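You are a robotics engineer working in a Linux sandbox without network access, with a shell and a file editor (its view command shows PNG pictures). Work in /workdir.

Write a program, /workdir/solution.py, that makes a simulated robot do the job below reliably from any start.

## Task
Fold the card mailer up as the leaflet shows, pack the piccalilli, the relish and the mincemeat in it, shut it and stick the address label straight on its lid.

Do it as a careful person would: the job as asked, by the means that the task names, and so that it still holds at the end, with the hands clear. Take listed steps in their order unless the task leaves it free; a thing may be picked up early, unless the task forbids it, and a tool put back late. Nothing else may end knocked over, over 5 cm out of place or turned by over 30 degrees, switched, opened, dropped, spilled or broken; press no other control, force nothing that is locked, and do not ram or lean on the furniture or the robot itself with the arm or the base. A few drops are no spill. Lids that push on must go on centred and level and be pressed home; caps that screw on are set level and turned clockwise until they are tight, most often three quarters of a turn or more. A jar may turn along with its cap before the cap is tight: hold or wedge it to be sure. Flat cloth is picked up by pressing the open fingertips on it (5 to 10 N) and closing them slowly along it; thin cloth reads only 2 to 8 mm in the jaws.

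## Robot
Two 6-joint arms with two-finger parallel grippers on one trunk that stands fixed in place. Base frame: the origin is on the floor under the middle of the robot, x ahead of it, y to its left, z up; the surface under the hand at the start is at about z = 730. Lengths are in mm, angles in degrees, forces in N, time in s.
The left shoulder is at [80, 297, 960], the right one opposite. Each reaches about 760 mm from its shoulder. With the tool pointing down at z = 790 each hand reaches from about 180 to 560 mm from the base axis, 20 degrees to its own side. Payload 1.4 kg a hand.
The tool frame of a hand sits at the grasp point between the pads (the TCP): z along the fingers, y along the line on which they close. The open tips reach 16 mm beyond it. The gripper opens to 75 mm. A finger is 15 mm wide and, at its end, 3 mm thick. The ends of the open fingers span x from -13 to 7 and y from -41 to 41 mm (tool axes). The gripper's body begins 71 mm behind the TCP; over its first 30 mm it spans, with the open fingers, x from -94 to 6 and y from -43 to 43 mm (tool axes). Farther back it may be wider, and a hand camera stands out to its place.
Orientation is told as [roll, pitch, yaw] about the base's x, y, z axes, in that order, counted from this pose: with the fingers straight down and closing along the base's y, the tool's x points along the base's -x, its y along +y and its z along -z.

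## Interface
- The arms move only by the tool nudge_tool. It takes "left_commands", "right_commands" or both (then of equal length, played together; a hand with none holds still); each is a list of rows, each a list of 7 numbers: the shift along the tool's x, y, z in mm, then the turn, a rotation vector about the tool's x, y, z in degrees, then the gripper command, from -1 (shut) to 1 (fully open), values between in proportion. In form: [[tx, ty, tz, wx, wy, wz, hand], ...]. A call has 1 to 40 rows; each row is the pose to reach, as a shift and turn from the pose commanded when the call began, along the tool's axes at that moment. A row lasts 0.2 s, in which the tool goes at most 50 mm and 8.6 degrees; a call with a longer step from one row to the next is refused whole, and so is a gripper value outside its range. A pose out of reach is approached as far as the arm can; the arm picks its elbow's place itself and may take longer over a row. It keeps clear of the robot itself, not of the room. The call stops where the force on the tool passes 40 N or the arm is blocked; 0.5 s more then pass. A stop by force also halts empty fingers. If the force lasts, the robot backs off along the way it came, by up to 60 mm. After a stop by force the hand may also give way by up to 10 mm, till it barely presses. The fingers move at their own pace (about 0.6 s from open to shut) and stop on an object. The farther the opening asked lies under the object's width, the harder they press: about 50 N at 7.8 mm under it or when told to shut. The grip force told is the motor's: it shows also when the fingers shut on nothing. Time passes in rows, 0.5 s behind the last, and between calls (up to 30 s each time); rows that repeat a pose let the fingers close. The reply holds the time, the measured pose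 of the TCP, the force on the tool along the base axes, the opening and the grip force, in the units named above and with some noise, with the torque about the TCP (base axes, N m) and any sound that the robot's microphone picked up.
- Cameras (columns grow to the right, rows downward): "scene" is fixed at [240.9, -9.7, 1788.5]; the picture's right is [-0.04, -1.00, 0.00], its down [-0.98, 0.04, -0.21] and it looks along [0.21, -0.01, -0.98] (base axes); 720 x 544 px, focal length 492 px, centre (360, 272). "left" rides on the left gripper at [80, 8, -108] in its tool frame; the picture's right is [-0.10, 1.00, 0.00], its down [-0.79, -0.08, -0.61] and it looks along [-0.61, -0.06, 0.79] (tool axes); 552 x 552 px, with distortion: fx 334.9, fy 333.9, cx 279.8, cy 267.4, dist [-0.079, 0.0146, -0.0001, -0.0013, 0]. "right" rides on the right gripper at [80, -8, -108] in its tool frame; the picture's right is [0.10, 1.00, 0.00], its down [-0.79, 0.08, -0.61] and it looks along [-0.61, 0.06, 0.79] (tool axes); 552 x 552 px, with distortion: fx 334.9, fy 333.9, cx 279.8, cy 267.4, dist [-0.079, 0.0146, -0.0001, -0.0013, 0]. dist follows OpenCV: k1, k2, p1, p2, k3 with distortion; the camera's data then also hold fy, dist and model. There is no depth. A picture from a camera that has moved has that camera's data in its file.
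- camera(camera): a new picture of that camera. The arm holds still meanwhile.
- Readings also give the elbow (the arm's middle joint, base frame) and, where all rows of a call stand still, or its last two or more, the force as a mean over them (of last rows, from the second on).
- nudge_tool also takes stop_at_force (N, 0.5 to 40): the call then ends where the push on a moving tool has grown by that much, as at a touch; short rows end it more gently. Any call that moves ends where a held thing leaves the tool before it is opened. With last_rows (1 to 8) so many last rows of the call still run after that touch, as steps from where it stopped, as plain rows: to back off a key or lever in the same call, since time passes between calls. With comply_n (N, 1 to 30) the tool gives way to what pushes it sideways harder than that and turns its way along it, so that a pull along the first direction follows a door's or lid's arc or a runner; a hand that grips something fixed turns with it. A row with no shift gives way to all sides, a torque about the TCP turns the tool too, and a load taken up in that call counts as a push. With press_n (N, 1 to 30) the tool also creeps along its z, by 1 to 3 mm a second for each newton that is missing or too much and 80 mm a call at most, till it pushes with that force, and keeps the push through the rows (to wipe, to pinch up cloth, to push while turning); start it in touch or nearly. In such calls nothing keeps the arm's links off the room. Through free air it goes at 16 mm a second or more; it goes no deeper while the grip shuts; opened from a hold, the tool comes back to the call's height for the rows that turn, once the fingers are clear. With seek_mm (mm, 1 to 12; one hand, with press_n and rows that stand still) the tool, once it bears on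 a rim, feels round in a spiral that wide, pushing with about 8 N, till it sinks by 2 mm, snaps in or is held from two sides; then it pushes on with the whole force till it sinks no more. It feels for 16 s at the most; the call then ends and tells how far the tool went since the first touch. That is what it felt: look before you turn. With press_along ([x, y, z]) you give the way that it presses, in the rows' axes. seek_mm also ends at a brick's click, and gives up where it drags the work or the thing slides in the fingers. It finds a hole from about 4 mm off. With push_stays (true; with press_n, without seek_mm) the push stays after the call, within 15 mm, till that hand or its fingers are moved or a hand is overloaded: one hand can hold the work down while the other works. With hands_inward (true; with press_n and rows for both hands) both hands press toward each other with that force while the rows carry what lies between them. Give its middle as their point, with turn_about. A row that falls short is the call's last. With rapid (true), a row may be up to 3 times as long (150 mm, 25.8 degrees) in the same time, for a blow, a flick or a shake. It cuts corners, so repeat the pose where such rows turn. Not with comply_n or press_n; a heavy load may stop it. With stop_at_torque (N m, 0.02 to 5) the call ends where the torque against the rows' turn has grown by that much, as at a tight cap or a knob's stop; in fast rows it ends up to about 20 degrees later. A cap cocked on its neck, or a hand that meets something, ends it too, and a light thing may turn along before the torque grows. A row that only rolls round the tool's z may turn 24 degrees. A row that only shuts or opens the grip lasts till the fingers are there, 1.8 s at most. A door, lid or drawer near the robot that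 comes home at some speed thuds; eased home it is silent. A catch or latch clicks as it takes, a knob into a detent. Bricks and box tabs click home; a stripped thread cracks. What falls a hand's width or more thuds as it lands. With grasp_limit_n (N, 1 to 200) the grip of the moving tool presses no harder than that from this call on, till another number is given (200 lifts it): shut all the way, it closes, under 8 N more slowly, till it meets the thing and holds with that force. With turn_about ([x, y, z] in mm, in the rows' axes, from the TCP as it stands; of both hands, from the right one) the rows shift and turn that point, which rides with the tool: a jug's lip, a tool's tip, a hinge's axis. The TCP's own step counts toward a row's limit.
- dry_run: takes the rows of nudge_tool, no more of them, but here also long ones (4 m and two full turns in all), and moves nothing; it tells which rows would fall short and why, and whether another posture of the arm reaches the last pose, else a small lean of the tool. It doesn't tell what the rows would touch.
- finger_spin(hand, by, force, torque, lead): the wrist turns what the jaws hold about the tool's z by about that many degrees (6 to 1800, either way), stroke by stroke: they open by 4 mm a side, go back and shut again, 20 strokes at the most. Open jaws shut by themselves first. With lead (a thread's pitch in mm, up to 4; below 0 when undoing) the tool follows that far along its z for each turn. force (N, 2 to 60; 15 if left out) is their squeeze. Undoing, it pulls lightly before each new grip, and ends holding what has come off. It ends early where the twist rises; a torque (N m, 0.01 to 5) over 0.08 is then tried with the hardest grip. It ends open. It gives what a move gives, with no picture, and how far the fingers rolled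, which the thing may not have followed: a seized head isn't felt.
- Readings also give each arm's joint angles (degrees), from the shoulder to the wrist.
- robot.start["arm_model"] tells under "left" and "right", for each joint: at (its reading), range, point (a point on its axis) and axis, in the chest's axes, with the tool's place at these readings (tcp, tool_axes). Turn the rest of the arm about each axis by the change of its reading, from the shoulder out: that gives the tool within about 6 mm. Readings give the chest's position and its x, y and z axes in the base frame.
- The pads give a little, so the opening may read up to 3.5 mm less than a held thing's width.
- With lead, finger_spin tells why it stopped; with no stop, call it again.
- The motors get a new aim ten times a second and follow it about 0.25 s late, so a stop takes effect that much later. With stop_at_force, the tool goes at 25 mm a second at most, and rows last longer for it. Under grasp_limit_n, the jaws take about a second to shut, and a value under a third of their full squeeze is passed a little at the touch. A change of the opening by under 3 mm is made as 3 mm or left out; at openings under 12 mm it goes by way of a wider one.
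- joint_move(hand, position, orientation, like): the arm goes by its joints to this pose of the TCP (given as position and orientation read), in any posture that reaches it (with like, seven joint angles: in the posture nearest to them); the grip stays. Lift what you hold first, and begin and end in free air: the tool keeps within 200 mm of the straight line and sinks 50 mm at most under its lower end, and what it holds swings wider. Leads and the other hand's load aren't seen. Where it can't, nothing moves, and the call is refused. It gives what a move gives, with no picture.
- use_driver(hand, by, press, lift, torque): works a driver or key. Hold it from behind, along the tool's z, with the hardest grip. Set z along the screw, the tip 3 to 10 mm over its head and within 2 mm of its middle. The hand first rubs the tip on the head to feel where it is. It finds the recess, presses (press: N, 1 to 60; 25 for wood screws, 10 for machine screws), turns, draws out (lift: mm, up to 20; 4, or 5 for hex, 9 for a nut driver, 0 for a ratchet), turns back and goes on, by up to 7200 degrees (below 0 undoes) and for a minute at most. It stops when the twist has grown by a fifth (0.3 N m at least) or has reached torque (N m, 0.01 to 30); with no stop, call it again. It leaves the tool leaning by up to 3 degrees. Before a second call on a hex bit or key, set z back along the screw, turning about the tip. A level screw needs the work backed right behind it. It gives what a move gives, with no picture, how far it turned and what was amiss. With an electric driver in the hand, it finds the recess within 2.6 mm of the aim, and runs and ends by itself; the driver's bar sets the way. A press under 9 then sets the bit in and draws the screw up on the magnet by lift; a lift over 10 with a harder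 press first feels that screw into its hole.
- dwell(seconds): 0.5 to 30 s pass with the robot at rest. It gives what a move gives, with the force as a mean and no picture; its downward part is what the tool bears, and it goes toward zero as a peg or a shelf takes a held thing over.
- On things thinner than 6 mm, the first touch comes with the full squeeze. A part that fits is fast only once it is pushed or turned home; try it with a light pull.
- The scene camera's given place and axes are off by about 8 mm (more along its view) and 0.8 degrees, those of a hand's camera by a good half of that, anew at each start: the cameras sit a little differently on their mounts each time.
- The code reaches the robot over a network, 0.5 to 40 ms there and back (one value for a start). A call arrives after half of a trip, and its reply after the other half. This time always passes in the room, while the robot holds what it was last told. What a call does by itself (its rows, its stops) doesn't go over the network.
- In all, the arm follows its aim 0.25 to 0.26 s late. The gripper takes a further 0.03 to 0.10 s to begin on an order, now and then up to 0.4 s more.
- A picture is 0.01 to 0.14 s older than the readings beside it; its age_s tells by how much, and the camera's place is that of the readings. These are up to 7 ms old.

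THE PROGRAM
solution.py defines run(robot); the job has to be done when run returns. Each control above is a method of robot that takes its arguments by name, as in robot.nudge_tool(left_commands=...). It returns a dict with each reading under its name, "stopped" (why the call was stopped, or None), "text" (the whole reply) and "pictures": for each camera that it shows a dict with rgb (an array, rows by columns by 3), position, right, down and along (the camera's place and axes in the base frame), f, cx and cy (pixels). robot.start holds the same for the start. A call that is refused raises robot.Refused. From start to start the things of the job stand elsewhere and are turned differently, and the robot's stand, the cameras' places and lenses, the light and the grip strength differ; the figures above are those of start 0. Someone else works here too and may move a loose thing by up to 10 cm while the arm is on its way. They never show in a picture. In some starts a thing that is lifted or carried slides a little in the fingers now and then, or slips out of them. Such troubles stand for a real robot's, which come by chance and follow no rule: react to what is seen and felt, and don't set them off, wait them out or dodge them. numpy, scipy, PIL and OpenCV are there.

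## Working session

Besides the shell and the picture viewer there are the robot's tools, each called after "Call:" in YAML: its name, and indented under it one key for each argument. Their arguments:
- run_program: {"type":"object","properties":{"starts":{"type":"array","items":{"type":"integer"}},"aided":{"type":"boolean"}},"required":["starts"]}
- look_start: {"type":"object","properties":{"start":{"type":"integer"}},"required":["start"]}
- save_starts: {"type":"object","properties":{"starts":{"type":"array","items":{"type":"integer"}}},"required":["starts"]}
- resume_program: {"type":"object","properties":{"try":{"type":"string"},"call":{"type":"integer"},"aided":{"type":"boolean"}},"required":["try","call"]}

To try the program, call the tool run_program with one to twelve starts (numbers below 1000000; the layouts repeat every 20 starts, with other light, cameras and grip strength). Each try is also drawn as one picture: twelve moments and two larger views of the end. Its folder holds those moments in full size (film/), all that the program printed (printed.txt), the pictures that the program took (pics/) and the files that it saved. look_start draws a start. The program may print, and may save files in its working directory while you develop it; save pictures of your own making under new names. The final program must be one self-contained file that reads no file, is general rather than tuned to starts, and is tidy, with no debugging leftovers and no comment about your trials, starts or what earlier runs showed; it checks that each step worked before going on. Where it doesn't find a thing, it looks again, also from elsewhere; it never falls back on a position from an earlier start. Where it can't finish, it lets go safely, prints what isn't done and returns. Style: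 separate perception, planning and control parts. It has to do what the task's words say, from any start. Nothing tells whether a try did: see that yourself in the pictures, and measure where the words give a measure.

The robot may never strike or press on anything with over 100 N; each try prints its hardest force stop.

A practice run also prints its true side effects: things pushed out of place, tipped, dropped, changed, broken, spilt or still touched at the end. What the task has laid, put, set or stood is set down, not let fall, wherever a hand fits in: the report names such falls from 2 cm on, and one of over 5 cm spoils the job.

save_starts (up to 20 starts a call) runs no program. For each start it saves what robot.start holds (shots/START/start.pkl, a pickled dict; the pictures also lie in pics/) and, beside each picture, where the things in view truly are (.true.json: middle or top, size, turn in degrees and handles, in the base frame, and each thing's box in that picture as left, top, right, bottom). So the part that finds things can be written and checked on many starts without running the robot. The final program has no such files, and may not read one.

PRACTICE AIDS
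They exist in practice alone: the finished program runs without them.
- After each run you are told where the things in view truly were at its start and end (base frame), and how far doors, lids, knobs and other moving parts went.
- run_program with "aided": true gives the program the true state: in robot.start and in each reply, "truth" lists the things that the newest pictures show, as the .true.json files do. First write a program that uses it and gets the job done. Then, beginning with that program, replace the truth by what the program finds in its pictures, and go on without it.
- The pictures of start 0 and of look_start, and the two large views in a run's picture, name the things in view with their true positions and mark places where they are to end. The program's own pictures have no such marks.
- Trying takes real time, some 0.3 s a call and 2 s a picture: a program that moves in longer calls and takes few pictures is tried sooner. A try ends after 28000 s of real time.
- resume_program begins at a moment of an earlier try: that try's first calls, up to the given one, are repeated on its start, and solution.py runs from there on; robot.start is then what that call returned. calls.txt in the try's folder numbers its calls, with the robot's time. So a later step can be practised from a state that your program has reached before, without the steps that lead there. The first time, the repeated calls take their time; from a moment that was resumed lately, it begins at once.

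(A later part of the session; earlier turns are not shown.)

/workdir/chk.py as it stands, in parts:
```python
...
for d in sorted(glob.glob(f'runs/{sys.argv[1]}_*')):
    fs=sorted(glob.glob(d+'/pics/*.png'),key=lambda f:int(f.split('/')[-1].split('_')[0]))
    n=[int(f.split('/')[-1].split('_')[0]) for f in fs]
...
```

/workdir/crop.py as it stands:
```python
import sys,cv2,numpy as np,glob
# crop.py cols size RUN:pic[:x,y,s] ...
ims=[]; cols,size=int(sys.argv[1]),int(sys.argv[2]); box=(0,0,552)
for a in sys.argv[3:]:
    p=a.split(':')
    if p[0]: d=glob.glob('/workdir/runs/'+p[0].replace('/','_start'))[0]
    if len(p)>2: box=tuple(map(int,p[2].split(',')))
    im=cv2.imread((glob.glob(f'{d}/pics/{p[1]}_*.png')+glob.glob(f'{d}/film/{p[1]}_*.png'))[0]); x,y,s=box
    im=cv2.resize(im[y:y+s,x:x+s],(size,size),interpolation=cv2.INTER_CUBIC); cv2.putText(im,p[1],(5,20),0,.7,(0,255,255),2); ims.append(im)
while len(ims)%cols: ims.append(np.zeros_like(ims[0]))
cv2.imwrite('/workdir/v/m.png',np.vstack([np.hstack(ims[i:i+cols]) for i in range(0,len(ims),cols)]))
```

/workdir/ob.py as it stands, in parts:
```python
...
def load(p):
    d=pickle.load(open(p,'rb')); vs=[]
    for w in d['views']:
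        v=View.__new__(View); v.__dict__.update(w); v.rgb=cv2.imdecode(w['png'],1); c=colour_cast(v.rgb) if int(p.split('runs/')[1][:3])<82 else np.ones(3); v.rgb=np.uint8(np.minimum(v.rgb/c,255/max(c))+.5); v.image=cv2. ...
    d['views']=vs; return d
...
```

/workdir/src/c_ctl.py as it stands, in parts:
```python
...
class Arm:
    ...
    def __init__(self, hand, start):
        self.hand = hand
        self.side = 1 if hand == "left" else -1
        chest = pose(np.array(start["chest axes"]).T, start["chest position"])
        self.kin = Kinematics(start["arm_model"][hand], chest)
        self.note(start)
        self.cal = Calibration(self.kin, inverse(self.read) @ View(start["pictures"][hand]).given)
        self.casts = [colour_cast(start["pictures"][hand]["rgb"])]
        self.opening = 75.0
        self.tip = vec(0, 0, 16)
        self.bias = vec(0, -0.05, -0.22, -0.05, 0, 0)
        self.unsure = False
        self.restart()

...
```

```bash
cd /workdir && sed -n 275,560p src/e_job.py
```

```text
        """Pushes the flat blank away by its front edge, with the open fingertips lightly on the board."""
        mailer = self.mailer
        arm, by = self.nearer_arm(mailer.place[:3, 3]), (NEAREST_X + 10 - mailer.place[0, 3]) * X
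        arm.tip = vec(-8, 0, 16)
        tools = np.array([mailer.place @ pose(axes, vec(-114, 0, -THICK) - axes @ arm.tip)
                          for axes in postures([0], range(0, 51, 5), [180])])
        tool = tools[(strain(arm, tools, 70.0, self.room()) + 0.1 * lean_of(tools[:, :3, :3])).argmin()]
        trace_plan(arm, strain(arm, tools, 70.0, self.room()).min(), [tool])
        self.go(arm, shifted(tool, vec(8, 0, 18)), 70)
        self.rig.drive(arm, [shifted(tool, 8 * Z), tool, shifted(tool, by + 10 * X)], [0 * Z, -3 * Z, 2 * X - 3 * Z], 6, rest=3)
        trace(self, arm, "pushed")
        self.let_go(arm, vec(-8, 0, 3))
        self.let_go(arm)
        self.mailer = mailer.moved(shifted(mailer.place, by))
        self.observe()

    def take_wall(self, arm, tool):
        """Grips a wall; the front wall comes upright thereby."""
        mailer = self.mailer
        arm.tip = fingertip(0, 0)
        astride = shifted(tool, mailer.direction("base", -X) * 24 * math.cos(math.radians(mailer.angles["front wall"])))
        self.go(arm, drawn_back(astride, 55), 28 if mailer.contents else 56)
        self.rig.drive(arm, [astride], [0 * Z])
        self.rig.move(arm, tool, width=20, step=4)
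        self.rig.grip(arm, 0, grasp_limit_n=32)
        along = unit(np.cross(Z, tool[:3, 1]))
        self.mailer, self.grip_offset = mailer.bent({"front wall": 90}), along * (arm.miss @ along)
        trace(self, arm, "took")

    def drift(self, holder):
        """How far the mailer has gone from its place with the hand that grips it."""
        return (holder.miss - self.grip_offset) * (1, 1, 0)

    def carry(self, arm, place, force=0.0):
        """Moves the mailer, which this hand holds, to a place."""
        tool = place @ inverse(self.mailer.place) @ arm.wanted
        self.make_room(arm, tool)
        self.rig.drive(arm, [tool], [-force * Z], step=8, swing=2)
        self.mailer = self.mailer.moved(place)
        trace(self, arm, "carry")

    def grips(self, arm, there, walls, force):
        """Ways of holding the mailer by a wall at a new place, priced for taking it where it is."""
        holds = by_walls(there, arm.hand, walls, force)
        here = self.mailer.place @ inverse(there.place) @ holds.tools
        room = Room([there.moved(self.mailer.place)], self.things())
        return holds._replace(prices=holds.prices + strain(arm, here, holds.width, room))

    def bring(self, holder, there, strokes, walls, force):
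        """Takes the mailer by a wall to where these strokes are to be made; returns the poses for them."""
        hold, paths = self.plan_hold(strokes, self.grips(holder, there, walls, force))
        self.take_wall(holder, self.mailer.place @ inverse(there.place) @ hold)
        self.carry(holder, there.place)
        return paths

    def put_down(self, arm):
        """Lets go of a wall, once the hand no longer strains against it."""
        drift, arm.trim = self.drift(arm), np.zeros(6)
        self.rig.move(arm, shifted(arm.wanted, drift))
        self.mailer = self.mailer.moved(shifted(self.mailer.place, drift))
        self.release(arm, 28, 55)

    def draw_mailer(self, place):
        """Draws the mailer by a wall to a place that suits the arms."""
        there = self.mailer.bent({"front wall": 90}).moved(place)
        arm = self.nearer_arm(self.mailer.place[:3, 3])
        walls = ["front", "side"] if is_locked(there, arm.hand) else ["front"]
        for hold, cost in holding_poses(arm, self.grips(arm, there, walls, 0), Room([there], self.things()), 1):
            trace_plan(arm, cost, [hold])
            self.take_wall(arm, self.mailer.place @ inverse(there.place) @ hold)
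            self.carry(arm, there.place)
            arm.insist()
            self.carry(arm, there.place)
            self.put_down(arm)
        self.observe()


class Job(Bench):
    """The steps of the job. Each ends with a look at what it has done."""

    # ------------------------------------------------------------------ folding the tray

    def raise_front_edge(self):
        """Pinches the flat front wall between its edge and the floor, and rolls the hand to lift the edge."""
        rig, place, failed = self.rig, self.mailer.place, self.tries["raise the front edge"] - 1
        arm, y = edge_pinches((self.left, self.right), place, 26)[failed // 3]

        def tool(roll, x, z):
            return edge_pinch(arm, place, y, roll - 1.5 * (failed % 3), x, z)

        arm.tip = fingertip(75, arm.side)
        self.make_room(arm, tool(26, -37, 0))
        self.go(arm, tool(-2.5, -33, 25), 75)
        rig.move(arm, tool(-2.5, -33, 7), step=8)
        rig.settle(arm)
        rig.drive(arm, [tool(-2.5, -33, 0), tool(-3, -33, 0)], [0 * Z, -14 * Z], step=3)
        arm.tip = fingertip(67, arm.side)
        rig.move(arm, tool(-3, -35, 0), width=67, push=-26 * Z)
        arm.tip = fingertip(65, arm.side)
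        rig.move(arm, tool(-3, -37, 0), width=52, push=-26 * Z, grasp_limit_n=17, rest=5)
        trace(self, arm, "pinched")
        arm.tip = fingertip(arm.width, arm.side)
        rig.drive(arm, [tool(26, -37, 0)], [-26 * Z], swing=2)
        trace(self, arm, "rolled")
        rig.move(arm, tool(26, -35, 0), width=75, push=-14 * Z, grasp_limit_n=200)
        self.back_off(arm, [tool(26, -35, 0), tool(18, -35, 30)])
        self.observe({"front wall": 10})

    def raise_lid(self):
        """One hand presses the raised front edge down, which tips the lid up; the other goes under the lid."""
        arm, holder, mailer = self.right, self.left, self.mailer
        low, high = (tipped(mailer, angle).bent({"front wall": angle}) for angle in (5, mailer.angles["front wall"]))
        touches = [lid_touch(low, -1, 10, 0, (28, 3)), lid_touch(low, -1, 12, 0, (0, 3))]
        touches += back_wall_stroke(mailer, -1, (15, 30, 48, 66, 88))
        hold, (tools,) = self.plan_hold([self.stroke(arm, touches, turning=30)],
                                        pressing(mailer, "base", (-15, 5, 25), (0, 25, 50), 24))
        press, _ = holding_poses(holder, pressing(high, "front wall", (-90,), (30,), 8), Room([high], self.things()), 1)[0]
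        self.go(arm, shifted(tools[0], 12 * Z), 60)
        self.hold(holder, press, 8)
        self.reach(arm, touches[:2], tools[:2], 8)
        trace(self, arm, "under")
        self.let_go(holder)
        self.mailer = tipped(mailer, 5)
        self.hold(holder, hold, 24)
        self.mailer = mailer
        self.reach(arm, touches[2:], tools[2:])
        trace(self, arm, "raised")
        self.back_off(arm, tools[-2:2:-1] + [drawn_back(tools[3], 50)])
        self.let_go(holder)
        self.observe({"back wall": 45})

    def fold_front_wall(self):
        arm, holder, mailer = self.right, self.left, self.mailer
        touches = front_wall_stroke(mailer, -42, 1, 141)
        turns = gripping(mailer.direction("base", X), -Z, range(-32, 33, 8), (-5, -9))
        hold, (tools,) = self.plan_hold([self.stroke(arm, touches, turns, upright=0.008, turning=10)],
                                        pressing(mailer, "base", (12, 20), (25, 40, 55), 28))
        self.go(arm, shifted(tools[0], 25 * Z), 70)
        self.hold(holder, hold, 28)
        self.reach(arm, touches[:1], tools[:1], 8)
        self.reach(arm, touches[1:2], tools[1:2], 6)
        self.reach(arm, touches[2:6], tools[2:6], 6)
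        self.sweep(arm, touches[6:], tools[6:], 6)
        self.set_crease(arm, 10)
        self.back_off(arm, tools[-2:5:-1] + [shifted(tools[6], 40 * Z)])
        self.let_go(holder)
        self.observe({"front wall": 80})

    def fold_back_wall(self):
        arm, holder, mailer = self.right, self.left, self.mailer
        lifting = back_wall_stroke(mailer, -1, np.linspace(mailer.angles["back wall"] - 14, 125, 7))
        pushing = lid_push(mailer.bent({"back wall": 64}), (120, -62), min(151 + 3 * self.tries["fold the back wall"], 160))
        hold, (first, second) = self.plan_hold([self.stroke(arm, touches, turning=30) for touches in (lifting, pushing)],
                                               pressing(mailer, "left outer wall", (-20, 0), (160, 180), 28))
        self.go(arm, drawn_back(first[0], 50), 60)
        self.hold(holder, hold, 28)
        self.reach(arm, lifting[:4], first[:4])
        self.sweep(arm, lifting[4:], first[4:], 12)
        self.set_crease(arm, 4)
        self.back_off(arm, first[-2:1:-1] + [drawn_back(first[2], 55)])
        trace(self, arm, "off")
        self.mailer = pushing[0].mailer
        self.go(arm, drawn_back(second[0], 40), 0)
        self.reach(arm, pushing[:1], second[:1])
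        self.sweep(arm, pushing[1:-1], second[1:-1])
        arm.trim = np.zeros(6)
        for force in (8, 11, 14, *range(16, 24)):
            self.reach(arm, [pushing[-1]._replace(push=force * unit(pushing[-1].into - Z))], second[-1:])
            trace(self, arm, "deep")
            if arm.miss @ pushing[-1].into > 0:
                break
        self.back_off(arm, second[-2::-1] + [drawn_back(second[0], 40)])
        self.let_go(holder)
        self.observe({"back wall": 90, "left back ear": -18, "right back ear": -18})

    def open_ears(self, side):
        """The ears that stand out so far that the side wall would catch them; a back ear has to lie well in."""
        least = {"front": 60, "back": 83 if self.tries[f"fold the {side} ears"] < 5 else 60}
        flat = self.mailer.angles[side + " outer wall"] < 22
        return [end for end in least if flat and self.mailer.angles[f"{side} {end} ear"] < least[end]]

    def fold_ears(self, side):
        arm = self.rig.arms[side]
        holder, mailer = self.rig.other(arm), self.mailer
        ends = self.open_ears(side)
        strokes = [ear_stroke(mailer, side, end) for end in ends]
        holds = pressing(mailer, "base", (-20, 0, 20), holder.side * vec(0, 25, 50), 16)
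        hold, paths = self.plan_hold([self.stroke(arm, touches) for touches in strokes], holds)
        self.hold(holder, hold, 16)
        for end, touches, tools in zip(ends, strokes, paths):
            ear = f"{side} {end} ear"
            self.go(arm, drawn_back(tools[0], 50), 44)
            self.reach(arm, touches[:1], tools[:1])
            self.reach(arm, touches[1:-2], tools[1:-2], 9, 2.5)
            self.sweep(arm, touches[-2:], tools[-2:], 9, 2.5)
            self.set_crease(arm, 3)
            away = [tools[-3], drawn_back(tools[-3], 50)] if mailer.angles[ear] < FLAT_EAR else [shifted(tools[-2], 50 * Z)]
            self.back_off(arm, [tools[-2]] + away)
            trace(self, arm, "off")
            self.mailer = self.mailer.bent({ear: 0.57 * touches[-1].mailer.angles[ear]})
        self.let_go(holder)
        self.observe()

    def right_back_wall(self):
        """Pushes the back wall upright, so that its ears lie low enough for the side walls to go over them."""
        arm, holder, touches = self.right, self.left, lid_push(self.mailer, (135, -55), 98)
        hold, (tools,) = self.plan_hold([self.stroke(arm, touches)], pressing(self.mailer, "base", (-22, -8), (20, 45), 12))
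        self.hold(holder, hold, 12)
        self.go(arm, drawn_back(tools[0], 40), 0)
        self.reach(arm, touches[:1], tools[:1])
        self.sweep(arm, touches[1:], tools[1:])
        self.set_crease(arm, 4)
        self.back_off(arm, [tools[0], drawn_back(tools[0], 40)], 6)
        self.let_go(holder)
        self.observe({"back wall": 89})

    def side_strokes(self, side, mailer):
        arm = self.rig.arms[side]
        turns = gripping(mailer.direction("base", Y), -Z, range(-40, 41, 5), range(-56, 57, 4))
        return [self.stroke(arm, side_touches(mailer, side, -22, roll_steps(mailer, side)), turns, turning=22),
                self.stroke(arm, [wall_top_touch(mailer, side)])]

    def roll_side_wall(self, side, strokes, paths):
        """While the other hand holds the mailer, takes a side flap up, rolls it over the ears and presses it home."""
        arm = self.rig.arms[side]
        rig, holder, mailer, clicks = self.rig, self.rig.other(arm), self.mailer, self.rig.clicks
        (rolling, (top,)), (tools, (press,)) = (stroke.touches for stroke in strokes), paths
        if mailer.angles[side + " outer wall"] < 22:
            self.carry(holder, heeled(mailer, side, 8.5).place)
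        self.go(arm, drawn_back(tools[0], 55), rolling[0].width)
        self.reach(arm, rolling[:2], tools[:2])
        self.carry(holder, mailer.place, 4)
        drift = self.drift(holder)
        for touch, tool in zip(rolling[2:-1], tools[2:-1]):
            self.reach(arm, [touch], [shifted(tool, drift)], 8)
            trace(self, arm, " roll")
            if arm.width > touch.width + 8:
                raise Trouble("the flap is caught between the fingers")
            if np.linalg.norm(touch.push[:2]) > 1.5:
                arm.insist()
            else:
                arm.trim = arm.trim / 2
        arm.tip = fingertip(0, 0)
        self.lock_side_wall(arm, tools[-1], rolling[-1].width, clicks)
        self.release(arm, 30, 65)
        trace(self, arm, "released")
        self.mailer, press = rolled(self.mailer, side, 90, 180), shifted(press, self.drift(holder))
        self.go(arm, shifted(press, 12 * Z), top.width)
        rig.settle(arm)
        self.reach(arm, [top._replace(push=-2 * Z), top], [press] * 2, 6)
        trace(self, arm, "pressed")
        self.let_go(arm)

    def lock_side_wall(self, arm, tool, width, clicks):
        """Squeezes the rolled wall shut and strokes it downward, till its tab clicks into the floor."""
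        rig = self.rig
        for _ in range(3):
            pinch = shifted(tool, self.drift(rig.other(arm)))
            rig.move(arm, pinch, width=0, rest=5, grasp_limit_n=200)
            trace(self, arm, "squeeze")
            rig.grip(arm, width)
            if rig.clicks == clicks:
                rig.drive(arm, [shifted(pinch, 20 * Z), pinch] * 2, [3 * Z, -4 * Z] * 2, 5, rest=2)
                trace(self, arm, "rub")
            if rig.clicks > clicks:
                break

    def fold_side(self, side):
        """Folds a side wall while the other hand holds the mailer by the front wall, or by the other side wall."""
        arm, holder = self.rig.arms[side], self.rig.arms[other_side(side)]
        mailer, last = self.mailer.bent({"front wall": 90}), is_locked(self.mailer, holder.hand)
        place = packing_place(self.board) if last else work_place(self.board, mailer)
        there = mailer.moved(clear_of_jars(place, self.jars.values(), arm.side))
        strokes, self.last_roll = self.side_strokes(side, there), (side, self.rig.clicks)
        self.roll_side_wall(side, strokes, self.bring(holder, there, strokes, ["side" if last else "front"], 6))
        if last:
            self.go(arm, watch_pose(arm, self.mailer.moved(place)), 75)
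            self.idle.add(arm)
            self.carry(holder, place)
        self.put_down(holder)
        self.observe(side_angles(side, 90, 180))

    def lean_back(self, angle, expected):
        """Pushes the upright lid back, out of the hands' way. The back wall leans with it unless a side wall holds it."""
        arm, holder, touches = self.right, self.left, lid_back(self.mailer, angle)
        spots = ("base", (-22, -8), (20, 45)) if held_square(self.mailer) else ("left outer wall", (-20, 0), (160, 180))
```

```bash
cd /workdir && sed -n 300,510p src/d_plan.py; grep -E "STEP|plan" runs/128_start429/log.txt | head -40; ls runs/131_start459/pics | tail -20
```

```text
        checked = np.zeros(lengths.shape, bool)
        for tried in range(260):
            totals, before = dijkstra(lengths ** (1 + tried / 150), indices=1, return_predecessors=True)
            if not np.isfinite(totals[0]):
                break
            path, i = [], 0
            while i != 1:
                j = before[i]
                if not (checked[i, j] or all(clear(sampled(nodes[i], nodes[j], step), wanted).all() for step in (14, 2))):
                    lengths[i, j] = lengths[j, i] = 0
                    break
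                checked[i, j] = True
                path, i = path + list(sampled(nodes[i], nodes[j], 5)), j
            else:
                return path
    raise Trouble(f"the {arm.hand} hand finds no free way to {np.round(goal[:3, 3])}")


def bearing(arm, point):
    return math.degrees(math.atan2(point[1] - arm.kin.base[1], point[0] - arm.kin.base[0]))


def park_pose(arm):
    return pose(tool_axes(arm.side * 45, 10, arm.side * 45), (270, arm.side * 510, 950))


def viewpoint(aim, distance, toward, slope):
    """The tool pose from which the hand's camera looks along a heading, and so steeply down, at a point."""
    axes = tool_axes(toward, 71 - slope, toward)
    return pose(axes, aim - axes @ (distance * unit((-0.33, 0, 0.94)) + vec(80, 0, -108)))


def watch_pose(arm, mailer):
    x, z = (60, 10) if mailer.angles["back wall"] < 25 else (0, 25) if mailer.angles["lid"] > 80 else (30, 55)
    y = 0 if is_locked(mailer, arm.hand) else 35 * arm.side
    return viewpoint(mailer.point("base", x, y, z), 360, -68 * arm.side, 46)


def view_from_above(arm, aim, distance, room, headings):
    """A handy pose from which to look at a point, from farther off if need be."""
    ways = [(farther, toward, slope) for farther in (0, 70, 150) for toward in headings for slope in (35, 45, 55, 65)]
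    tools = np.array([viewpoint(aim, distance + farther, toward, slope) for farther, toward, slope in ways])
    cost = strain(arm, tools, 75.0, room, care=20) + np.array(ways) @ (0.1, 0, -0.2) + 5 * tools[:, 0, 0]
    return tools[cost.argmin()] if np.isfinite(cost.min()) else arm.wanted


def work_place(board, mailer):
    """Where the blank should lie for the next fold: as near to what suits the arms as the board allows."""
    x, half = board.frame[0, 3], board.half[0]
    front = 130 if mailer.angles["front wall"] < 60 else 58
    back = 222 if mailer.angles["back wall"] < 25 else 164
    x = np.clip(355, x - half + front, x + half - back)
    return flat_pose(x, -5 - 1.6 * max(x - 390, 0), 0, CARD_Z)


def packing_place(board, y=0.0):
    return flat_pose(max(370, board.frame[0, 3] - board.half[0] + 58), y, 0, CARD_Z)


def clear_of_jars(place, jars, side):
    """This place of the mailer, moved away from the jars that would hinder a hand at one side of it."""
    spots = [apply(inverse(place), jar[:3, 3]) for jar in jars]
    nearest = min([side * y for x, y, _ in spots if abs(x + 20) < 130 and side * y > 0], default=999)
    return shifted(place, -side * np.clip(320 - nearest, 0, 120) * Y)


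NEAREST_X = 327.0
SHUTTING_PLACE = flat_pose(385, 45, 0, CARD_Z)


def astray(place, wanted, slack=1.0):
    x, y, *_, yaw = untwist(inverse(wanted) @ place) / slack
    return not (-8 < x < 14 and abs(y) < 20 and abs(yaw) < 5)


def in_the_way(points, places):
    """Whether jars at these points hinder the folding of a blank that lies at one of these places."""
    x, y, _ = np.moveaxis([apply(inverse(place), points) for place in places], -1, 0)
    return np.any((x < 280) & (np.abs(y) < np.where(x < 120, 243, 185)), 0)


def beyond_edge(board, points):
    return (np.abs(apply(inverse(board.frame), points)) - board.half)[..., :2].max(-1)


def over_edge(board, points):
    """Whether jars at these points may stand askew over the board's edge."""
    return np.abs(beyond_edge(board, points) - 4) < 26


def free_spot(arm, jar, board, places, things):
    """A place near a jar, on the board or just beside one of its ends, that is handy for the arm and out of the way."""
    (a, b, top) = board.half
    spots = apply(board.frame, lift(np.mgrid[45 - a:a - 35:10, -b - 55:b + 60:10].reshape(2, -1).T, top))
    spots[beyond_edge(board, spots) > 0, 2] = TABLE_Z
    spots = spots[np.abs(beyond_edge(board, spots) - 4) > 38]
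    spots = spots[~in_the_way(spots, [shifted(place, side * 15 * Y) for place in places for side in (-1, 1)])]
    gaps = np.linalg.norm(spots[:, None, :2] - things[::3, :2], axis=2).min(1)
    x, y, _ = apply(inverse(places[-1]), spots).T
    reach = np.linalg.norm(spots[:, :2] - arm.kin.base[:2], axis=1)
    cost = (np.linalg.norm(spots - jar[:3, 3], axis=1) + np.maximum(75 - gaps, 0) ** 2 + 150 * ((x < 135) & (np.abs(y) < 320))
            + 5 * np.maximum(np.abs(reach - 370) - 90, 0) + 250 * (spots[:, 2] < BOARD_Z - 4))
    return pose(None, spots[cost.argmin()])


def survey_poses(arm, blank):
    """Varied poses from which the hand's camera sees the blank."""
    rng = np.random.default_rng(0)
    poses = []
    for _ in range(4000):
        aim = apply(blank, np.r_[rng.uniform(-10, 70), rng.uniform(-50, 50), 0])
        way = bearing(arm, aim)
        axes = tool_axes(way + rng.uniform(-105, 105), rng.uniform(0, 50), way + rng.uniform(-110, 110))
        sight = axes @ unit((-0.38, 0, 0.92))
        tool = pose(axes, aim - sight * rng.uniform(190, 300) - axes @ vec(80, 0, -108))
        if (sight[2] < -0.65 and arm.cal.slack(arm.kin.solve(tool)) > 5 and platform_gap(tool) > 25
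                and apply(tool, hand_points(75))[:, 2].min() > BOARD_Z + 65):
            poses.append(tool)
    angles = np.array([arm.kin.solve(t) for t in poses]) / (15, 20, 25, 30, 25, 50)
    chosen = [int(np.linalg.norm(angles - np.median(angles, 0), axis=1).argmin())]
    while len(chosen) < min(14, len(poses)):
        chosen.append(int(np.linalg.norm(angles[:, None] - angles[chosen], axis=2).min(1).argmax()))
    order = [chosen.pop(0)]
    while chosen:
        order.append(chosen.pop(int(np.linalg.norm(angles[chosen] - angles[order[-1]], axis=1).argmin())))
    return [poses[i] for i in order]


ANY_WAY = postures(range(-180, 180, 20), (0, 12, 22, 32, 45, 58), range(0, 360, 20))
HOLDING = postures(range(-180, 180, 30), (0, 10, 20, 30, 40), range(0, 360, 30))


CREASE_MOMENT = {"front wall": 260.0, "back wall": 260.0, "lid": 230.0, "tuck flap": 210.0, "ear": 25.0, "wing": 125.0,
                 "outer wall": 150.0, "wall top": 140.0}


def face_touch(mailer, name, flat, force=0.0, gap=0.0, **finger):
    """A touch on a panel's outer face, or so far short of it."""
    point, into = mailer.on_face(name, *flat)
    return Touch(point - gap * into, into, mailer, force * into, **finger)


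def gripping(normal, along, leans, tilts=(0,)):
    """Ways of holding the hand that close along a face's normal: leant within the face, and tilted out of it."""
    return np.array([turn(np.cross(normal, along), tilt) @ np.c_[np.cross(y, z), y, z]
                     for z in (turn(normal, lean) @ along for lean in leans) for y in (normal, -normal) for tilt in tilts])


def pad_toward(finger, direction, within):
    """A liking for postures in which this finger's pad faces a direction."""
    def cost(turns):
        off = np.degrees(np.arccos(np.clip(-finger * turns[:, :, 1] @ direction, -1, 1)))
        return np.where(off <= within, 0.002 * off ** 2, np.inf)
    return cost


def edge_pinch(arm, place, y, roll, x, z):
    """The pose in which the hand spans the flat front wall, with its far fingertip at this point of the floor."""
    axes = turn(Y, roll) @ tool_axes(-90 * arm.side)
    return place @ pose(axes, vec(x, y, z) - axes @ arm.tip)


def edge_pinches(arms, place, force):
    """The hands and the places along the front wall for pinching it; first those that leave room to press."""
    def cost(way):
        arm, y = way
        arm.tip = fingertip(65, arm.side)
        flat, lifted = (arm.kin.solve(edge_pinch(arm, place, y, roll, -37, 0)) for roll in (-4, 26))
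        gap, slack = platform_gap(arm.aim(flat, -force * Z)), arm.cal.slack(lifted)
        return 4 * max(15 - gap, 0) + 0.1 * max(20 - slack, 0) ** 2 + 0.2 * abs(y)
    return sorted(((arm, y) for arm in arms for y in (-65, -35, 35, 65)), key=cost)


def front_wall_stroke(mailer, y, finger, top):
    """An open finger's pad takes the raised edge of the front wall and carries it over."""
    rest, ahead = mailer.angles["front wall"], mailer.direction("base", X)
    hand = dict(width=70.0, finger=finger, liking=pad_toward(finger, ahead, 30))
    touches = []
    for angle in [rest, rest, *np.linspace(rest, 75, 6)[1:], *np.linspace(75, top, 6)[1:]]:
        bent = mailer.bent({"front wall": angle})
        moment = CREASE_MOMENT["front wall"] * min((angle - rest) / 18, 1)
        if angle > 85:
            touches.append(face_touch(bent, "front wall", (-88, y), moment / 52.5, **hand))
            continue
        edge, normal = bent.on_face("front wall", -104, y)
        push = normal * moment / 52.5
        lacking = max(np.interp(angle, (rest, 30, 60), (3.5, 8, 3)) - push @ ahead, 0)
        push = push + bent.direction("front wall", X) * lacking / np.cos(np.radians(angle))
        depth = min(edge[2] - BOARD_Z - 1.5, np.interp(angle, (40, 75), (9, 15)))
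        touches.append(Touch(edge, ahead, bent, push, depth=depth, **hand))
    return [touches[0]._replace(point=touches[0].point - 13 * ahead, push=-2.5 * Z)] + touches[1:]


def tipped(mailer, angle):
    """The mailer tipped up about the foot of its front wall."""
    return mailer.moved(mailer.place @ about(vec(-51.5, 0, -THICK), -Y, angle))


def edge_touch(mailer, point, normal, finger, depth, force):
    """A touch with an open finger's pad, which reaches in from the right."""
    facing, across = pad_toward(finger, normal, 50), mailer.direction("base", Y)
    return Touch(point, normal, mailer, force * normal, 60.0, finger, depth,
                 lambda turns: np.where(turns[:, :, 2] @ across > 0.58, facing(turns), np.inf))


def lid_touch(mailer, finger, depth, force=2.0, short=(0, 0)):
    """A touch under the right edge of the lid, where the tuck flap begins."""
    point, normal = mailer.on_face("tuck flap", 214, -74.7 - short[0])
    return edge_touch(mailer, point - short[1] * normal, normal, finger, depth, force)


STEP move the relish aside #70 t=198 real=173 cpu=9
   plan l 0 |-70/0/0 0/0/0
STEP raise the front edge #86 t=225 real=201 cpu=10
STEP raise the lid #101 t=260 real=242 cpu=13
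   plan l 29 |-120/20/0 |0/45/80 60/45/100
STEP fold the front wall #119 t=310 real=304 cpu=16
   plan l 17 |0/20/-90 |91/9/59 91/17/74
STEP draw the blank #141 t=363 real=377 cpu=20
   plan l 0 |-90/0/0
STEP fold the back wall #155 t=397 real=417 cpu=22
   plan l 48 |-0/10/-150 |20/45/80 80/45/60 |-20/58/100 0/0/0
STEP lean the back wall #188 t=475 real=528 cpu=28
   plan l 3 |60/0/0 |140/32/0 140/0/0
STEP fold the right ears #206 t=514 real=577 cpu=32
   plan l 39 |-120/20/-90 |-60/12/40 -60/32/80 |-100/45/120 -80/45/100
STEP fold the right ears #230 t=582 real=670 cpu=38
   plan l 18 |60/20/-30 |-60/32/100 -80/22/80
STEP fold the left ears #248 t=631 real=733 cpu=44
   plan r 37 |120/20/60 |60/12/-20 60/32/-80 |100/45/-120 80/45/-100
STEP fold the left ears #274 t=701 real=836 cpu=51
   plan r 18 |-60/20/30 |60/32/-100 80/22/-80
STEP right the back wall #292 t=750 real=901 cpu=56
   plan l 20 |-90/20/0 |0/58/100 40/32/120
STEP fold the right wall #308 t=799 real=959 cpu=59
   plan l 152 |-90/40/-90 |-5/53/77 0/25/0 |100/12/20
STEP lean the lid back #344 t=866 real=1100 cpu=62
   plan l 17 |-120/20/-60 |-0/58/40 -0/12/80
STEP fold the left wall #365 t=908 real=1156 cpu=66
   plan r 24 |0/8/0 |2/52/-84 0/20/0 |60/0/0
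STEP pack the piccalilli #403 t=979 real=1297 cpu=68
   plan l 6 |-90/30/-90 -0/30/-0
STEP pack the relish #431 t=1035 real=1354 cpu=71
   plan l 0 |0/5/0 -90/5/-90
STEP pack the relish #443 t=1062 real=1379 cpu=74
   plan l 0 |0/5/0 -90/5/-90
STEP pack the mincemeat #472 t=1118 real=1437 cpu=77
   plan l 4 |0/10/0 -90/10/-90
STEP fold the left wing #502 t=1165 real=1490 cpu=80
   plan r 6 |90/32/90 |-75/67/-100 -75/67/-100 |-67/35/-107 21/17/54
STEP fold the right wing #538 t=1231 real=1653 cpu=83
684_right.json
684_right.png
719_left.json
719_left.png
720_right.json
720_right.png
722_right.json
722_right.png
735_left.json
735_left.png
738_left.json
738_left.png
758_left.json
758_left.png
759_right.json
759_right.png
760_left.json
760_left.png
763_right.json
763_right.png
```

```bash
cd /workdir && python crop.py 3 552 131/459:735 :738 :758 :759 :760 :763 && ls runs/131_start459 runs/131_start449 runs/131_start449/pics | tail -40; sed -n 720,774p runs/131_start459/calls.txt | cut -c1-150
```

```text
200_left.json
200_left.png
201_right.json
201_right.png
202_left.json
202_left.png
203_right.json
203_right.png
204_left.json
204_left.png
206_right.json
206_right.png
207_left.json
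207_left.png
208_right.json
208_right.png
209_left.json
209_left.png
210_right.json
210_right.png
211_left.json
211_left.png
212_right.json
212_right.png
213_left.json
213_left.png
215_right.json
215_right.png
216_left.json
216_left.png
217_right.json
217_right.png

runs/131_start459:
calls.txt
film
film.png
pics
printed.txt
solution.py
```

View /workdir/v/m.png

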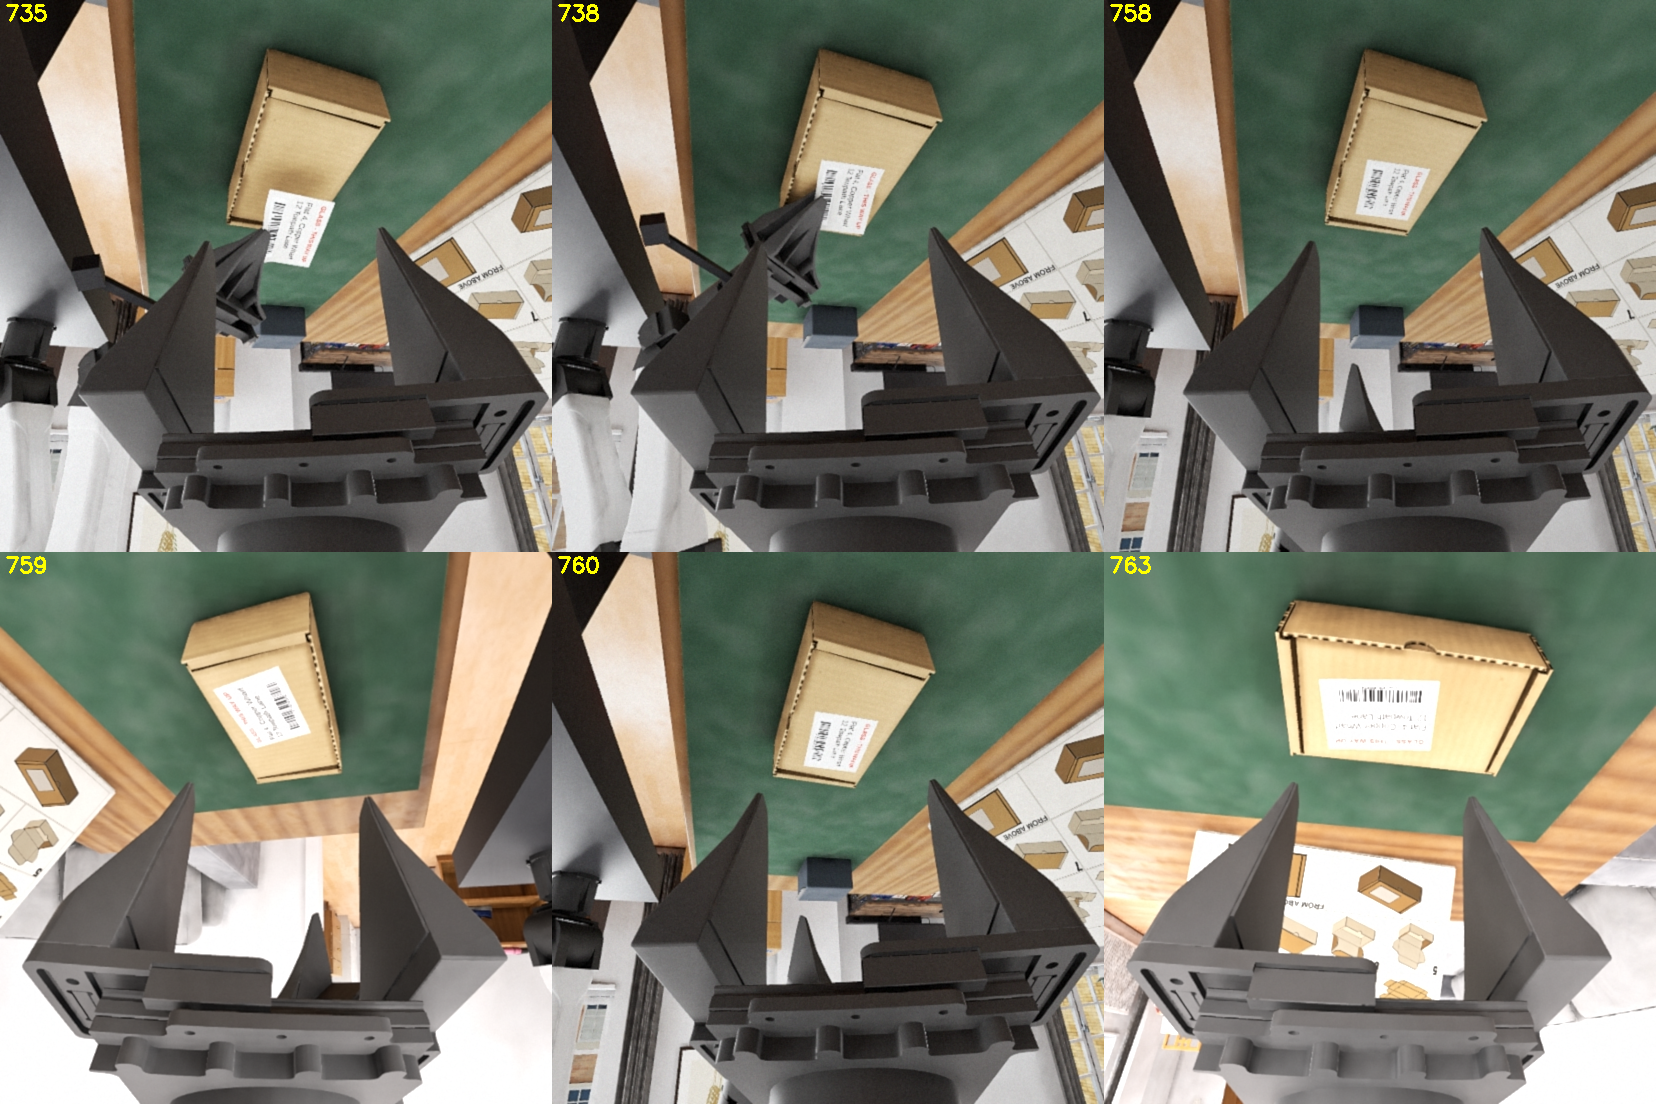

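```bash
cd /workdir && cat > skew.py <<'E'
import sys,glob,json,cv2,numpy as np
# label skew against the lid, from the last picture of a try, rectified on the lid's plane
def top(d):
    f=sorted(glob.glob(d+'/pics/*.png'),key=lambda f:int(f.split('/')[-1].split('_')[0]))[-1]
    c=json.load(open(f[:-3]+'json')); im=cv2.imread(f)
    R=np.array([c['right'],c['down'],c['along']]); p=np.array(c['position'])
    gy,gx=np.mgrid[0:480,0:720]/3.0
    P=np.stack([465-gy,165-gx,np.full(gx.shape,793.)],-1)
    K=np.array([[c['f'],0,c['cx']],[0,c.get('fy',c['f']),c['cy']],[0,0,1]])
    uv=cv2.projectPoints(((P-p)@R.T).reshape(-1,3),np.zeros(3),np.zeros(3),K,np.array(c.get('dist',[0]*5),float))[0].reshape(480,720,2).astype(np.float32)
    return cv2.remap(im,uv[...,0],uv[...,1],cv2.INTER_CUBIC)
ims=[top(glob.glob('runs/'+a.replace('/','_start'))[0]) for a in sys.argv[1:]]
cv2.imwrite('v/m.png',np.hstack(ims))
E
head -c 600 runs/131_start459/pics/763_right.json; python skew.py 131/459 131/460; python crop.py 1 1000 131/459:763:160,20,300; cp v/m.png v/m2.png;  python skew.py 131/459 131/460; tail -50 runs/131_start459/calls.txt | cut -c1-120; grep -n "def find_label" -A70 src/b_see*.py | cut -d- -f3- | head -120
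```

```text
{"position": [229.2, 6.2, 1012.5], "right": [-0.1712, 0.9841, -0.0482], "down": [0.5721, 0.1391, 0.8083], "along": [0.8021, 0.1107, -0.5868], "f": 334.9, "cx": 279.8, "cy": 267.4, "fy": 333.9, "dist": [-0.079, 0.0146, -0.0001, -0.0013, 0], "model": "radial", "age_s": 0.115}655 1411.7 s dwell
656 1413.8 s nudge_tool
657 1416.2 s nudge_tool
658 1419.0 s nudge_tool
659 1424.2 s nudge_tool
660 1424.2 s camera
661 1424.2 s camera
662 1432.0 s nudge_tool
663 1432.0 s camera
664 1435.5 s nudge_tool
665 1436.7 s nudge_tool
666 1437.8 s nudge_tool
667 1438.9 s nudge_tool
668 1440.0 s nudge_tool
669 1441.2 s nudge_tool
670 1442.3 s nudge_tool
671 1443.6 s nudge_tool
672 1446.5 s nudge_tool
673 1455.3 s nudge_tool
674 1456.5 s nudge_tool
675 1457.6 s nudge_tool
676 1457.6 s camera
677 1461.0 s nudge_tool
678 1462.5 s nudge_tool
679 1462.5 s camera
680 1466.0 s nudge_tool
681 1467.1 s nudge_tool
682 1468.3 s nudge_tool
683 1469.4 s nudge_tool
684 1470.5 s nudge_tool
685 1472.2 s nudge_tool
686 1475.2 s nudge_tool
687 1484.0 s nudge_tool
688 1487.1 s nudge_tool
689 1491.1 s nudge_tool
690 1495.2 s nudge_tool
691 1499.5 s nudge_tool
692 1504.3 s nudge_tool
693 1506.2 s nudge_tool
694 1509.0 s nudge_tool
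695 1509.8 s joint_move
696 1517.2 s nudge_tool
697 1517.2 s camera
698 1517.3 s camera
699 1519.2 s camera
700 1525.4 s nudge_tool
701 1528.8 s nudge_tool
702 1528.9 s camera
703 1530.1 s nudge_tool
704 1538.5 s nudge_tool
src/b_see3.py:167:def find_label(views, z, loose=False):
    """The pose of the label where it lies at about this height, or None. A loose one may be aslant and a little bent."""
    found, (give, least) = [], (2, 0.4) if loose else (0.05, 0.6)
    for view in views:
        white = view.image.min(2)
        for share in (0.95, 0.85, 0.72, 0.55):
            for patch in patches((white > share * white.max()) & (white > 0.75 * view.image.max(2)), 400, 5):
                guess, sides = rectangle(view.on_level(patch, z))
                if np.all(np.abs(sides / np.ptp(LABEL, axis=0) - 1) < 0.25):
                    label, seen = fit_label(view, guess, give)
                    found += [(seen / np.linalg.norm((label - view.pose)[:3, 3]), label)] * int(seen > least)
    return max(found, key=lambda f: f[0])[1] if found else None
```

View /workdir/v/m2.png

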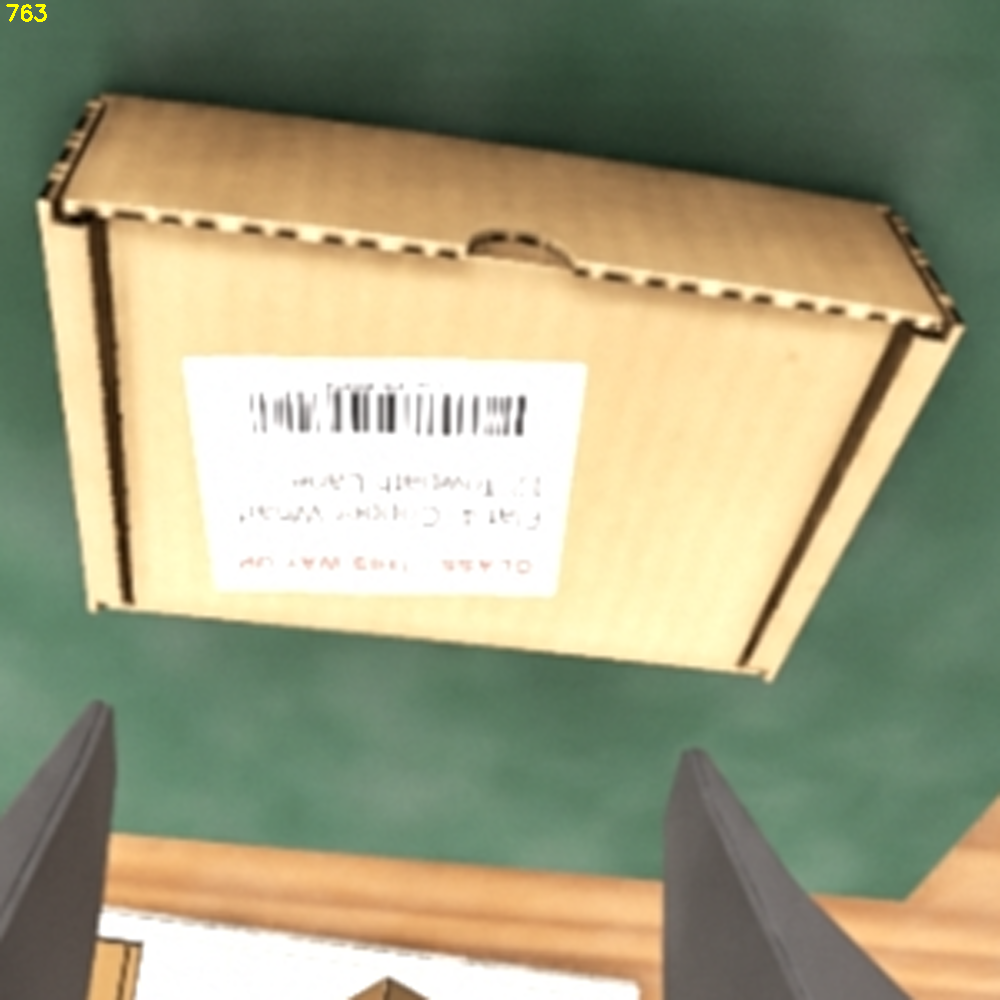

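```bash
cd /workdir && sed -n 118,178p src/b_see3.py; sed -n 1,110p src/b_see.py; sed -n 704,770p runs/131_start459/calls.txt | head -3; wc -l runs/131_start459/calls.txt; python crop.py 2 800 131/459:738:190,110,180 :760
```

```text
    outlines = [(view, patch) for share, spot, patch, view in found if share > 0.6 * most and np.linalg.norm(spot - place) < 90]
    place = fit_jar(outlines, place - 9 * Z, (0, 0), vec(99, 99, 2, 0.5, 0.5))[0][:3, 3]
    best, least = None, np.inf
    for doubt, height, tilt, up, tip in jar_lies(place, board, mailer, fallen):
        if doubt < least:
            jar, misfit = fit_jar(outlines, vec(*place[:2], height), tilt, vec(99, 99, up, tip, tip))
            if misfit + doubt < least:
                best, least = jar, misfit + doubt
    if best[2, 2] > 0.7:
        best = pose(None, apply(best, JAR_GRIP - JAR_HEIGHT / 2 * Z) - JAR_GRIP)
    else:
        best = max((best, best @ pose(turn(X, 180))), key=partial(lid_showing, views, name)) @ pose(None, -JAR_HEIGHT / 2 * Z)
    return best, least + 30 * max(0.7 - most, 0)


LABEL = mirrored([(-31, 42.5), (31, 42.5)])


def fit_label(view, guess, give):
    """The pose near a level guess that lays the label's outline on white edges, and the share of it that has such edges."""
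    flat, direction = along_outline(LABEL, 3.0)
    points, outward, x = lift(flat), np.cross(Z, lift(direction)), np.zeros(6)
    spread = vec(20, 20, give + 0.25, give, give, 20)
    for reach in (7, 4, 2):
        steps = np.arange(-reach - 1.5, reach + 1.6, 0.25)
        lines = view.project(apply(guess @ twist(x), points[:, None] + steps[:, None] * outward[:, None]))
        white = view.sample(lines).min(2)
        drop = (white[:, :-12] - white[:, 12:]) * (white[:, :-12] > 0.8 * np.percentile(white, 95))
        drop = np.minimum(drop, white[:, :-12] - np.maximum.accumulate(white[:, :11:-1], 1)[:, ::-1] + 15)
        good = (drop.max(1) > 25) & view.inside(lines).all(1)
        pixels, along = lines[good, drop.argmax(1)[good] + 6], direction[good]
        along = np.subtract(*view.project(apply(guess @ twist(x), [points[good] + lift(along), points[good]])))
        normals = along[:, ::-1] * (1, -1) / np.linalg.norm(along, axis=1, keepdims=True)

        def misfit(x):
            return np.r_[np.sum((view.project(apply(guess @ twist(x), points[good])) - pixels) * normals, 1), x / spread]

        fit = least_squares(misfit, x, loss="soft_l1", f_scale=reach / 6)
        x = fit.x
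    return guess @ twist(x), np.sum(np.abs(fit.fun[:-6]) < 1) / len(points)


def shows_label(view, label, mailer):
    """Whether something paler than the card is at about this pose."""
    colours = view.sample(view.project(apply(label, lift(np.mgrid[-10:30:4, -38:40:4].reshape(2, -1).T))))
    card = np.median(view.sample(view.project(apply(mailer.frames["lid"], PANELS["lid"].cloud))), 0)
    return np.mean(colours.min(1) > 0.75 * np.maximum(colours.max(1), card.max())) > 0.3


def find_label(views, z, loose=False):
    """The pose of the label where it lies at about this height, or None. A loose one may be aslant and a little bent."""
    found, (give, least) = [], (2, 0.4) if loose else (0.05, 0.6)
    for view in views:
        white = view.image.min(2)
        for share in (0.95, 0.85, 0.72, 0.55):
            for patch in patches((white > share * white.max()) & (white > 0.75 * view.image.max(2)), 400, 5):
                guess, sides = rectangle(view.on_level(patch, z))
                if np.all(np.abs(sides / np.ptp(LABEL, axis=0) - 1) < 0.25):
                    label, seen = fit_label(view, guess, give)
                    found += [(seen / np.linalg.norm((label - view.pose)[:3, 3]), label)] * int(seen > least)
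    return max(found, key=lambda f: f[0])[1] if found else None


# ======================================================================
# Perception
# ======================================================================

class View:
    """A picture, rid of a colour cast, with its lens and the place of its camera."""

    def __init__(self, data, cast=(1, 1, 1)):
        self.rgb = np.uint8(np.minimum(np.asarray(data["rgb"]) / cast, 255 / max(cast)) + 0.5)
        self.f = vec(data["f"], data.get("fy", data["f"]))
        self.centre = vec(data["cx"], data["cy"]) - 0.5
        self.dist = np.array(data.get("dist", np.zeros(5)), float)
        axes = np.array([data["right"], data["down"], data["along"]], float).T
        self.given = pose(Rotation.from_matrix(axes).as_matrix(), data["position"])
        self.pose = self.given
        self.image = cv2.GaussianBlur(self.rgb.astype(np.float32), (0, 0), 0.7)

    def project(self, points, camera=None):
        """Pixels of points in the room; those out of sight come far outside the picture."""
        p = apply(inverse(self.pose if camera is None else camera), points)
        depth = np.maximum(p[..., 2], 1e-3)
        x, y = p[..., 0] / depth, p[..., 1] / depth
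        r2 = np.minimum(x * x + y * y, 4.0)
        k1, k2, p1, p2, k3 = self.dist
        gain = 1 + r2 * (k1 + r2 * (k2 + r2 * k3))
        u = x * gain + 2 * p1 * x * y + p2 * (r2 + 2 * x * x)
        v = y * gain + p1 * (r2 + 2 * y * y) + 2 * p2 * x * y
        pixels = np.stack([u, v], -1) * self.f + self.centre
        return np.where((p[..., 2:] > 15) & (r2[..., None] < 4), pixels, -1e4)

    def rays(self, pixels):
        lens = np.array([[self.f[0], 0, self.centre[0]], [0, self.f[1], self.centre[1]], [0, 0, 1]])
        flat = cv2.undistortPoints(np.asarray(pixels, float).reshape(-1, 1, 2), lens, self.dist)[:, 0]
        return np.c_[flat, np.ones(len(flat))] @ self.pose[:3, :3].T

    def on_level(self, pixels, z):
        rays = self.rays(pixels)
        return self.pose[:3, 3] + rays * ((z - self.pose[2, 3]) / rays[:, 2:])

    def ground(self, z):
        """For each pixel, the point on a level that it shows; far away if it looks above it."""
        h, w = self.rgb.shape[:2]
        grid = np.mgrid[1.5:h:4, 1.5:w:4][::-1]
        rays = cv2.resize(self.rays(grid.reshape(2, -1).T).reshape(*grid.shape[1:], 3), (w, h))
        return self.pose[:3, 3] + rays * ((z - self.pose[2, 3]) / np.minimum(rays[..., 2:], -1e-3))

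    def inside(self, pixels, margin=2):
        h, w = self.rgb.shape[:2]
        return np.all((pixels >= margin) & (pixels <= vec(w - 1, h - 1) - margin), -1)

    def sample(self, pixels, image=None):
        p = np.asarray(pixels, np.float32)
        image = self.image if image is None else image
        if not p.size:
            return np.zeros(p.shape[:-1] + image.shape[2:], image.dtype)
        grid = p.reshape(-1, 1, 2) if p.ndim == 2 else p
        out = cv2.remap(image, grid[..., 0].copy(), grid[..., 1].copy(), cv2.INTER_LINEAR)
        return out[:, 0] if p.ndim == 2 else out


def colour_cast(rgb):
    """The cast of a picture from a hand, by the grey gripper that fills its lower part."""
    grey = (np.median(np.asarray(rgb)[400:520, 170:380], (0, 1)) / (1.03, 1, 0.97) + 1) ** 0.7
    return grey / grey.mean()


def is_green(rgb):
    r, g, b = np.moveaxis(rgb + 4.0, -1, 0)
    return (g > 1.12 * r) & (g > 1.0 * b) & (g > 22)


def is_card(rgb):
    r, g, b = np.moveaxis(rgb + 4.0, -1, 0)
    return (r > 0.97 * g) & (r < 1.5 * g) & (g > 1.07 * b) & (g < 2.0 * b) & (r > 100)


BLANK = mirrored([(-93.7, 0.1), (-95, 5), (-98.8, 8.9), (-104, 10.3), (-104, 88), (-102, 88.1), (-100.5, 109.3),
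                  (-86.1, 134.3), (-58.3, 134.3), (-52.9, 130), (-52.7, 143.8), (-48.9, 143.9), (-45.7, 200.7),
                  (-9.5, 200.7), (-9, 203.6), (9, 203.6), (9.5, 200.7), (45.7, 200.7), (48.9, 143.9), (52.7, 143.8),
                  (52.9, 130), (58.3, 134.3), (86.1, 134.3), (100.5, 109.3), (102, 87.4), (108.1, 86.9),
                  (111.4, 93.8), (117.3, 101.2), (126.4, 109.3), (137.3, 116.6), (148.5, 122.9), (181.4, 122.9),
                  (196.4, 80.5), (202, 80), (202, 74.7), (227.9, 74.7), (235.8, 73.2), (243.1, 68.4),
                  (248.1, 61.2), (249.7, 52.4)])


def find_blank(view, z, centre, reach, yaws, cell=3.0):
    """The flat blank's pose on the level z, by matching its shape; and the share of it that agrees."""
    half = int((reach + 290) / cell)
    steps = np.arange(-half, half + 1) * cell
    gx, gy = np.meshgrid(centre[0] + steps, centre[1] + steps, indexing="ij")
    colours = view.sample(view.project(np.stack([gx, gy, np.full_like(gx, z)], -1)))
    card, green = is_card(colours).astype(np.float32), is_green(colours).astype(np.float32)
    size = int(290 / cell)
    best = (-np.inf, None)
    for yaw in yaws:
        shape = np.zeros((2 * size + 1, 2 * size + 1), np.uint8)
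        corners = (BLANK @ turn(Z, yaw)[:2, :2].T / cell + size)[:, ::-1]
        cv2.fillPoly(shape, [np.round(corners * 16).astype(np.int32)], 1, shift=4)
        disc = cv2.getStructuringElement(cv2.MORPH_ELLIPSE, (11, 11))
        rim = (cv2.dilate(shape, disc) - shape).astype(np.float32)
        hem = (shape - cv2.erode(shape, disc)).astype(np.float32)
        score = (cv2.matchTemplate(green, rim - shape, cv2.TM_CCORR)
                 + cv2.matchTemplate(card, hem - rim, cv2.TM_CCORR)) / (rim.sum() + hem.sum())
        i, j = np.unravel_index(score.argmax(), score.shape)
        if score[i, j] > best[0]:
            best = (score[i, j], flat_pose(gx[i + size, j + size], gy[i + size, j + size], yaw, z))
    return best[1], best[0]

704 1538.5 s nudge_tool
704 runs/131_start459/calls.txt
```

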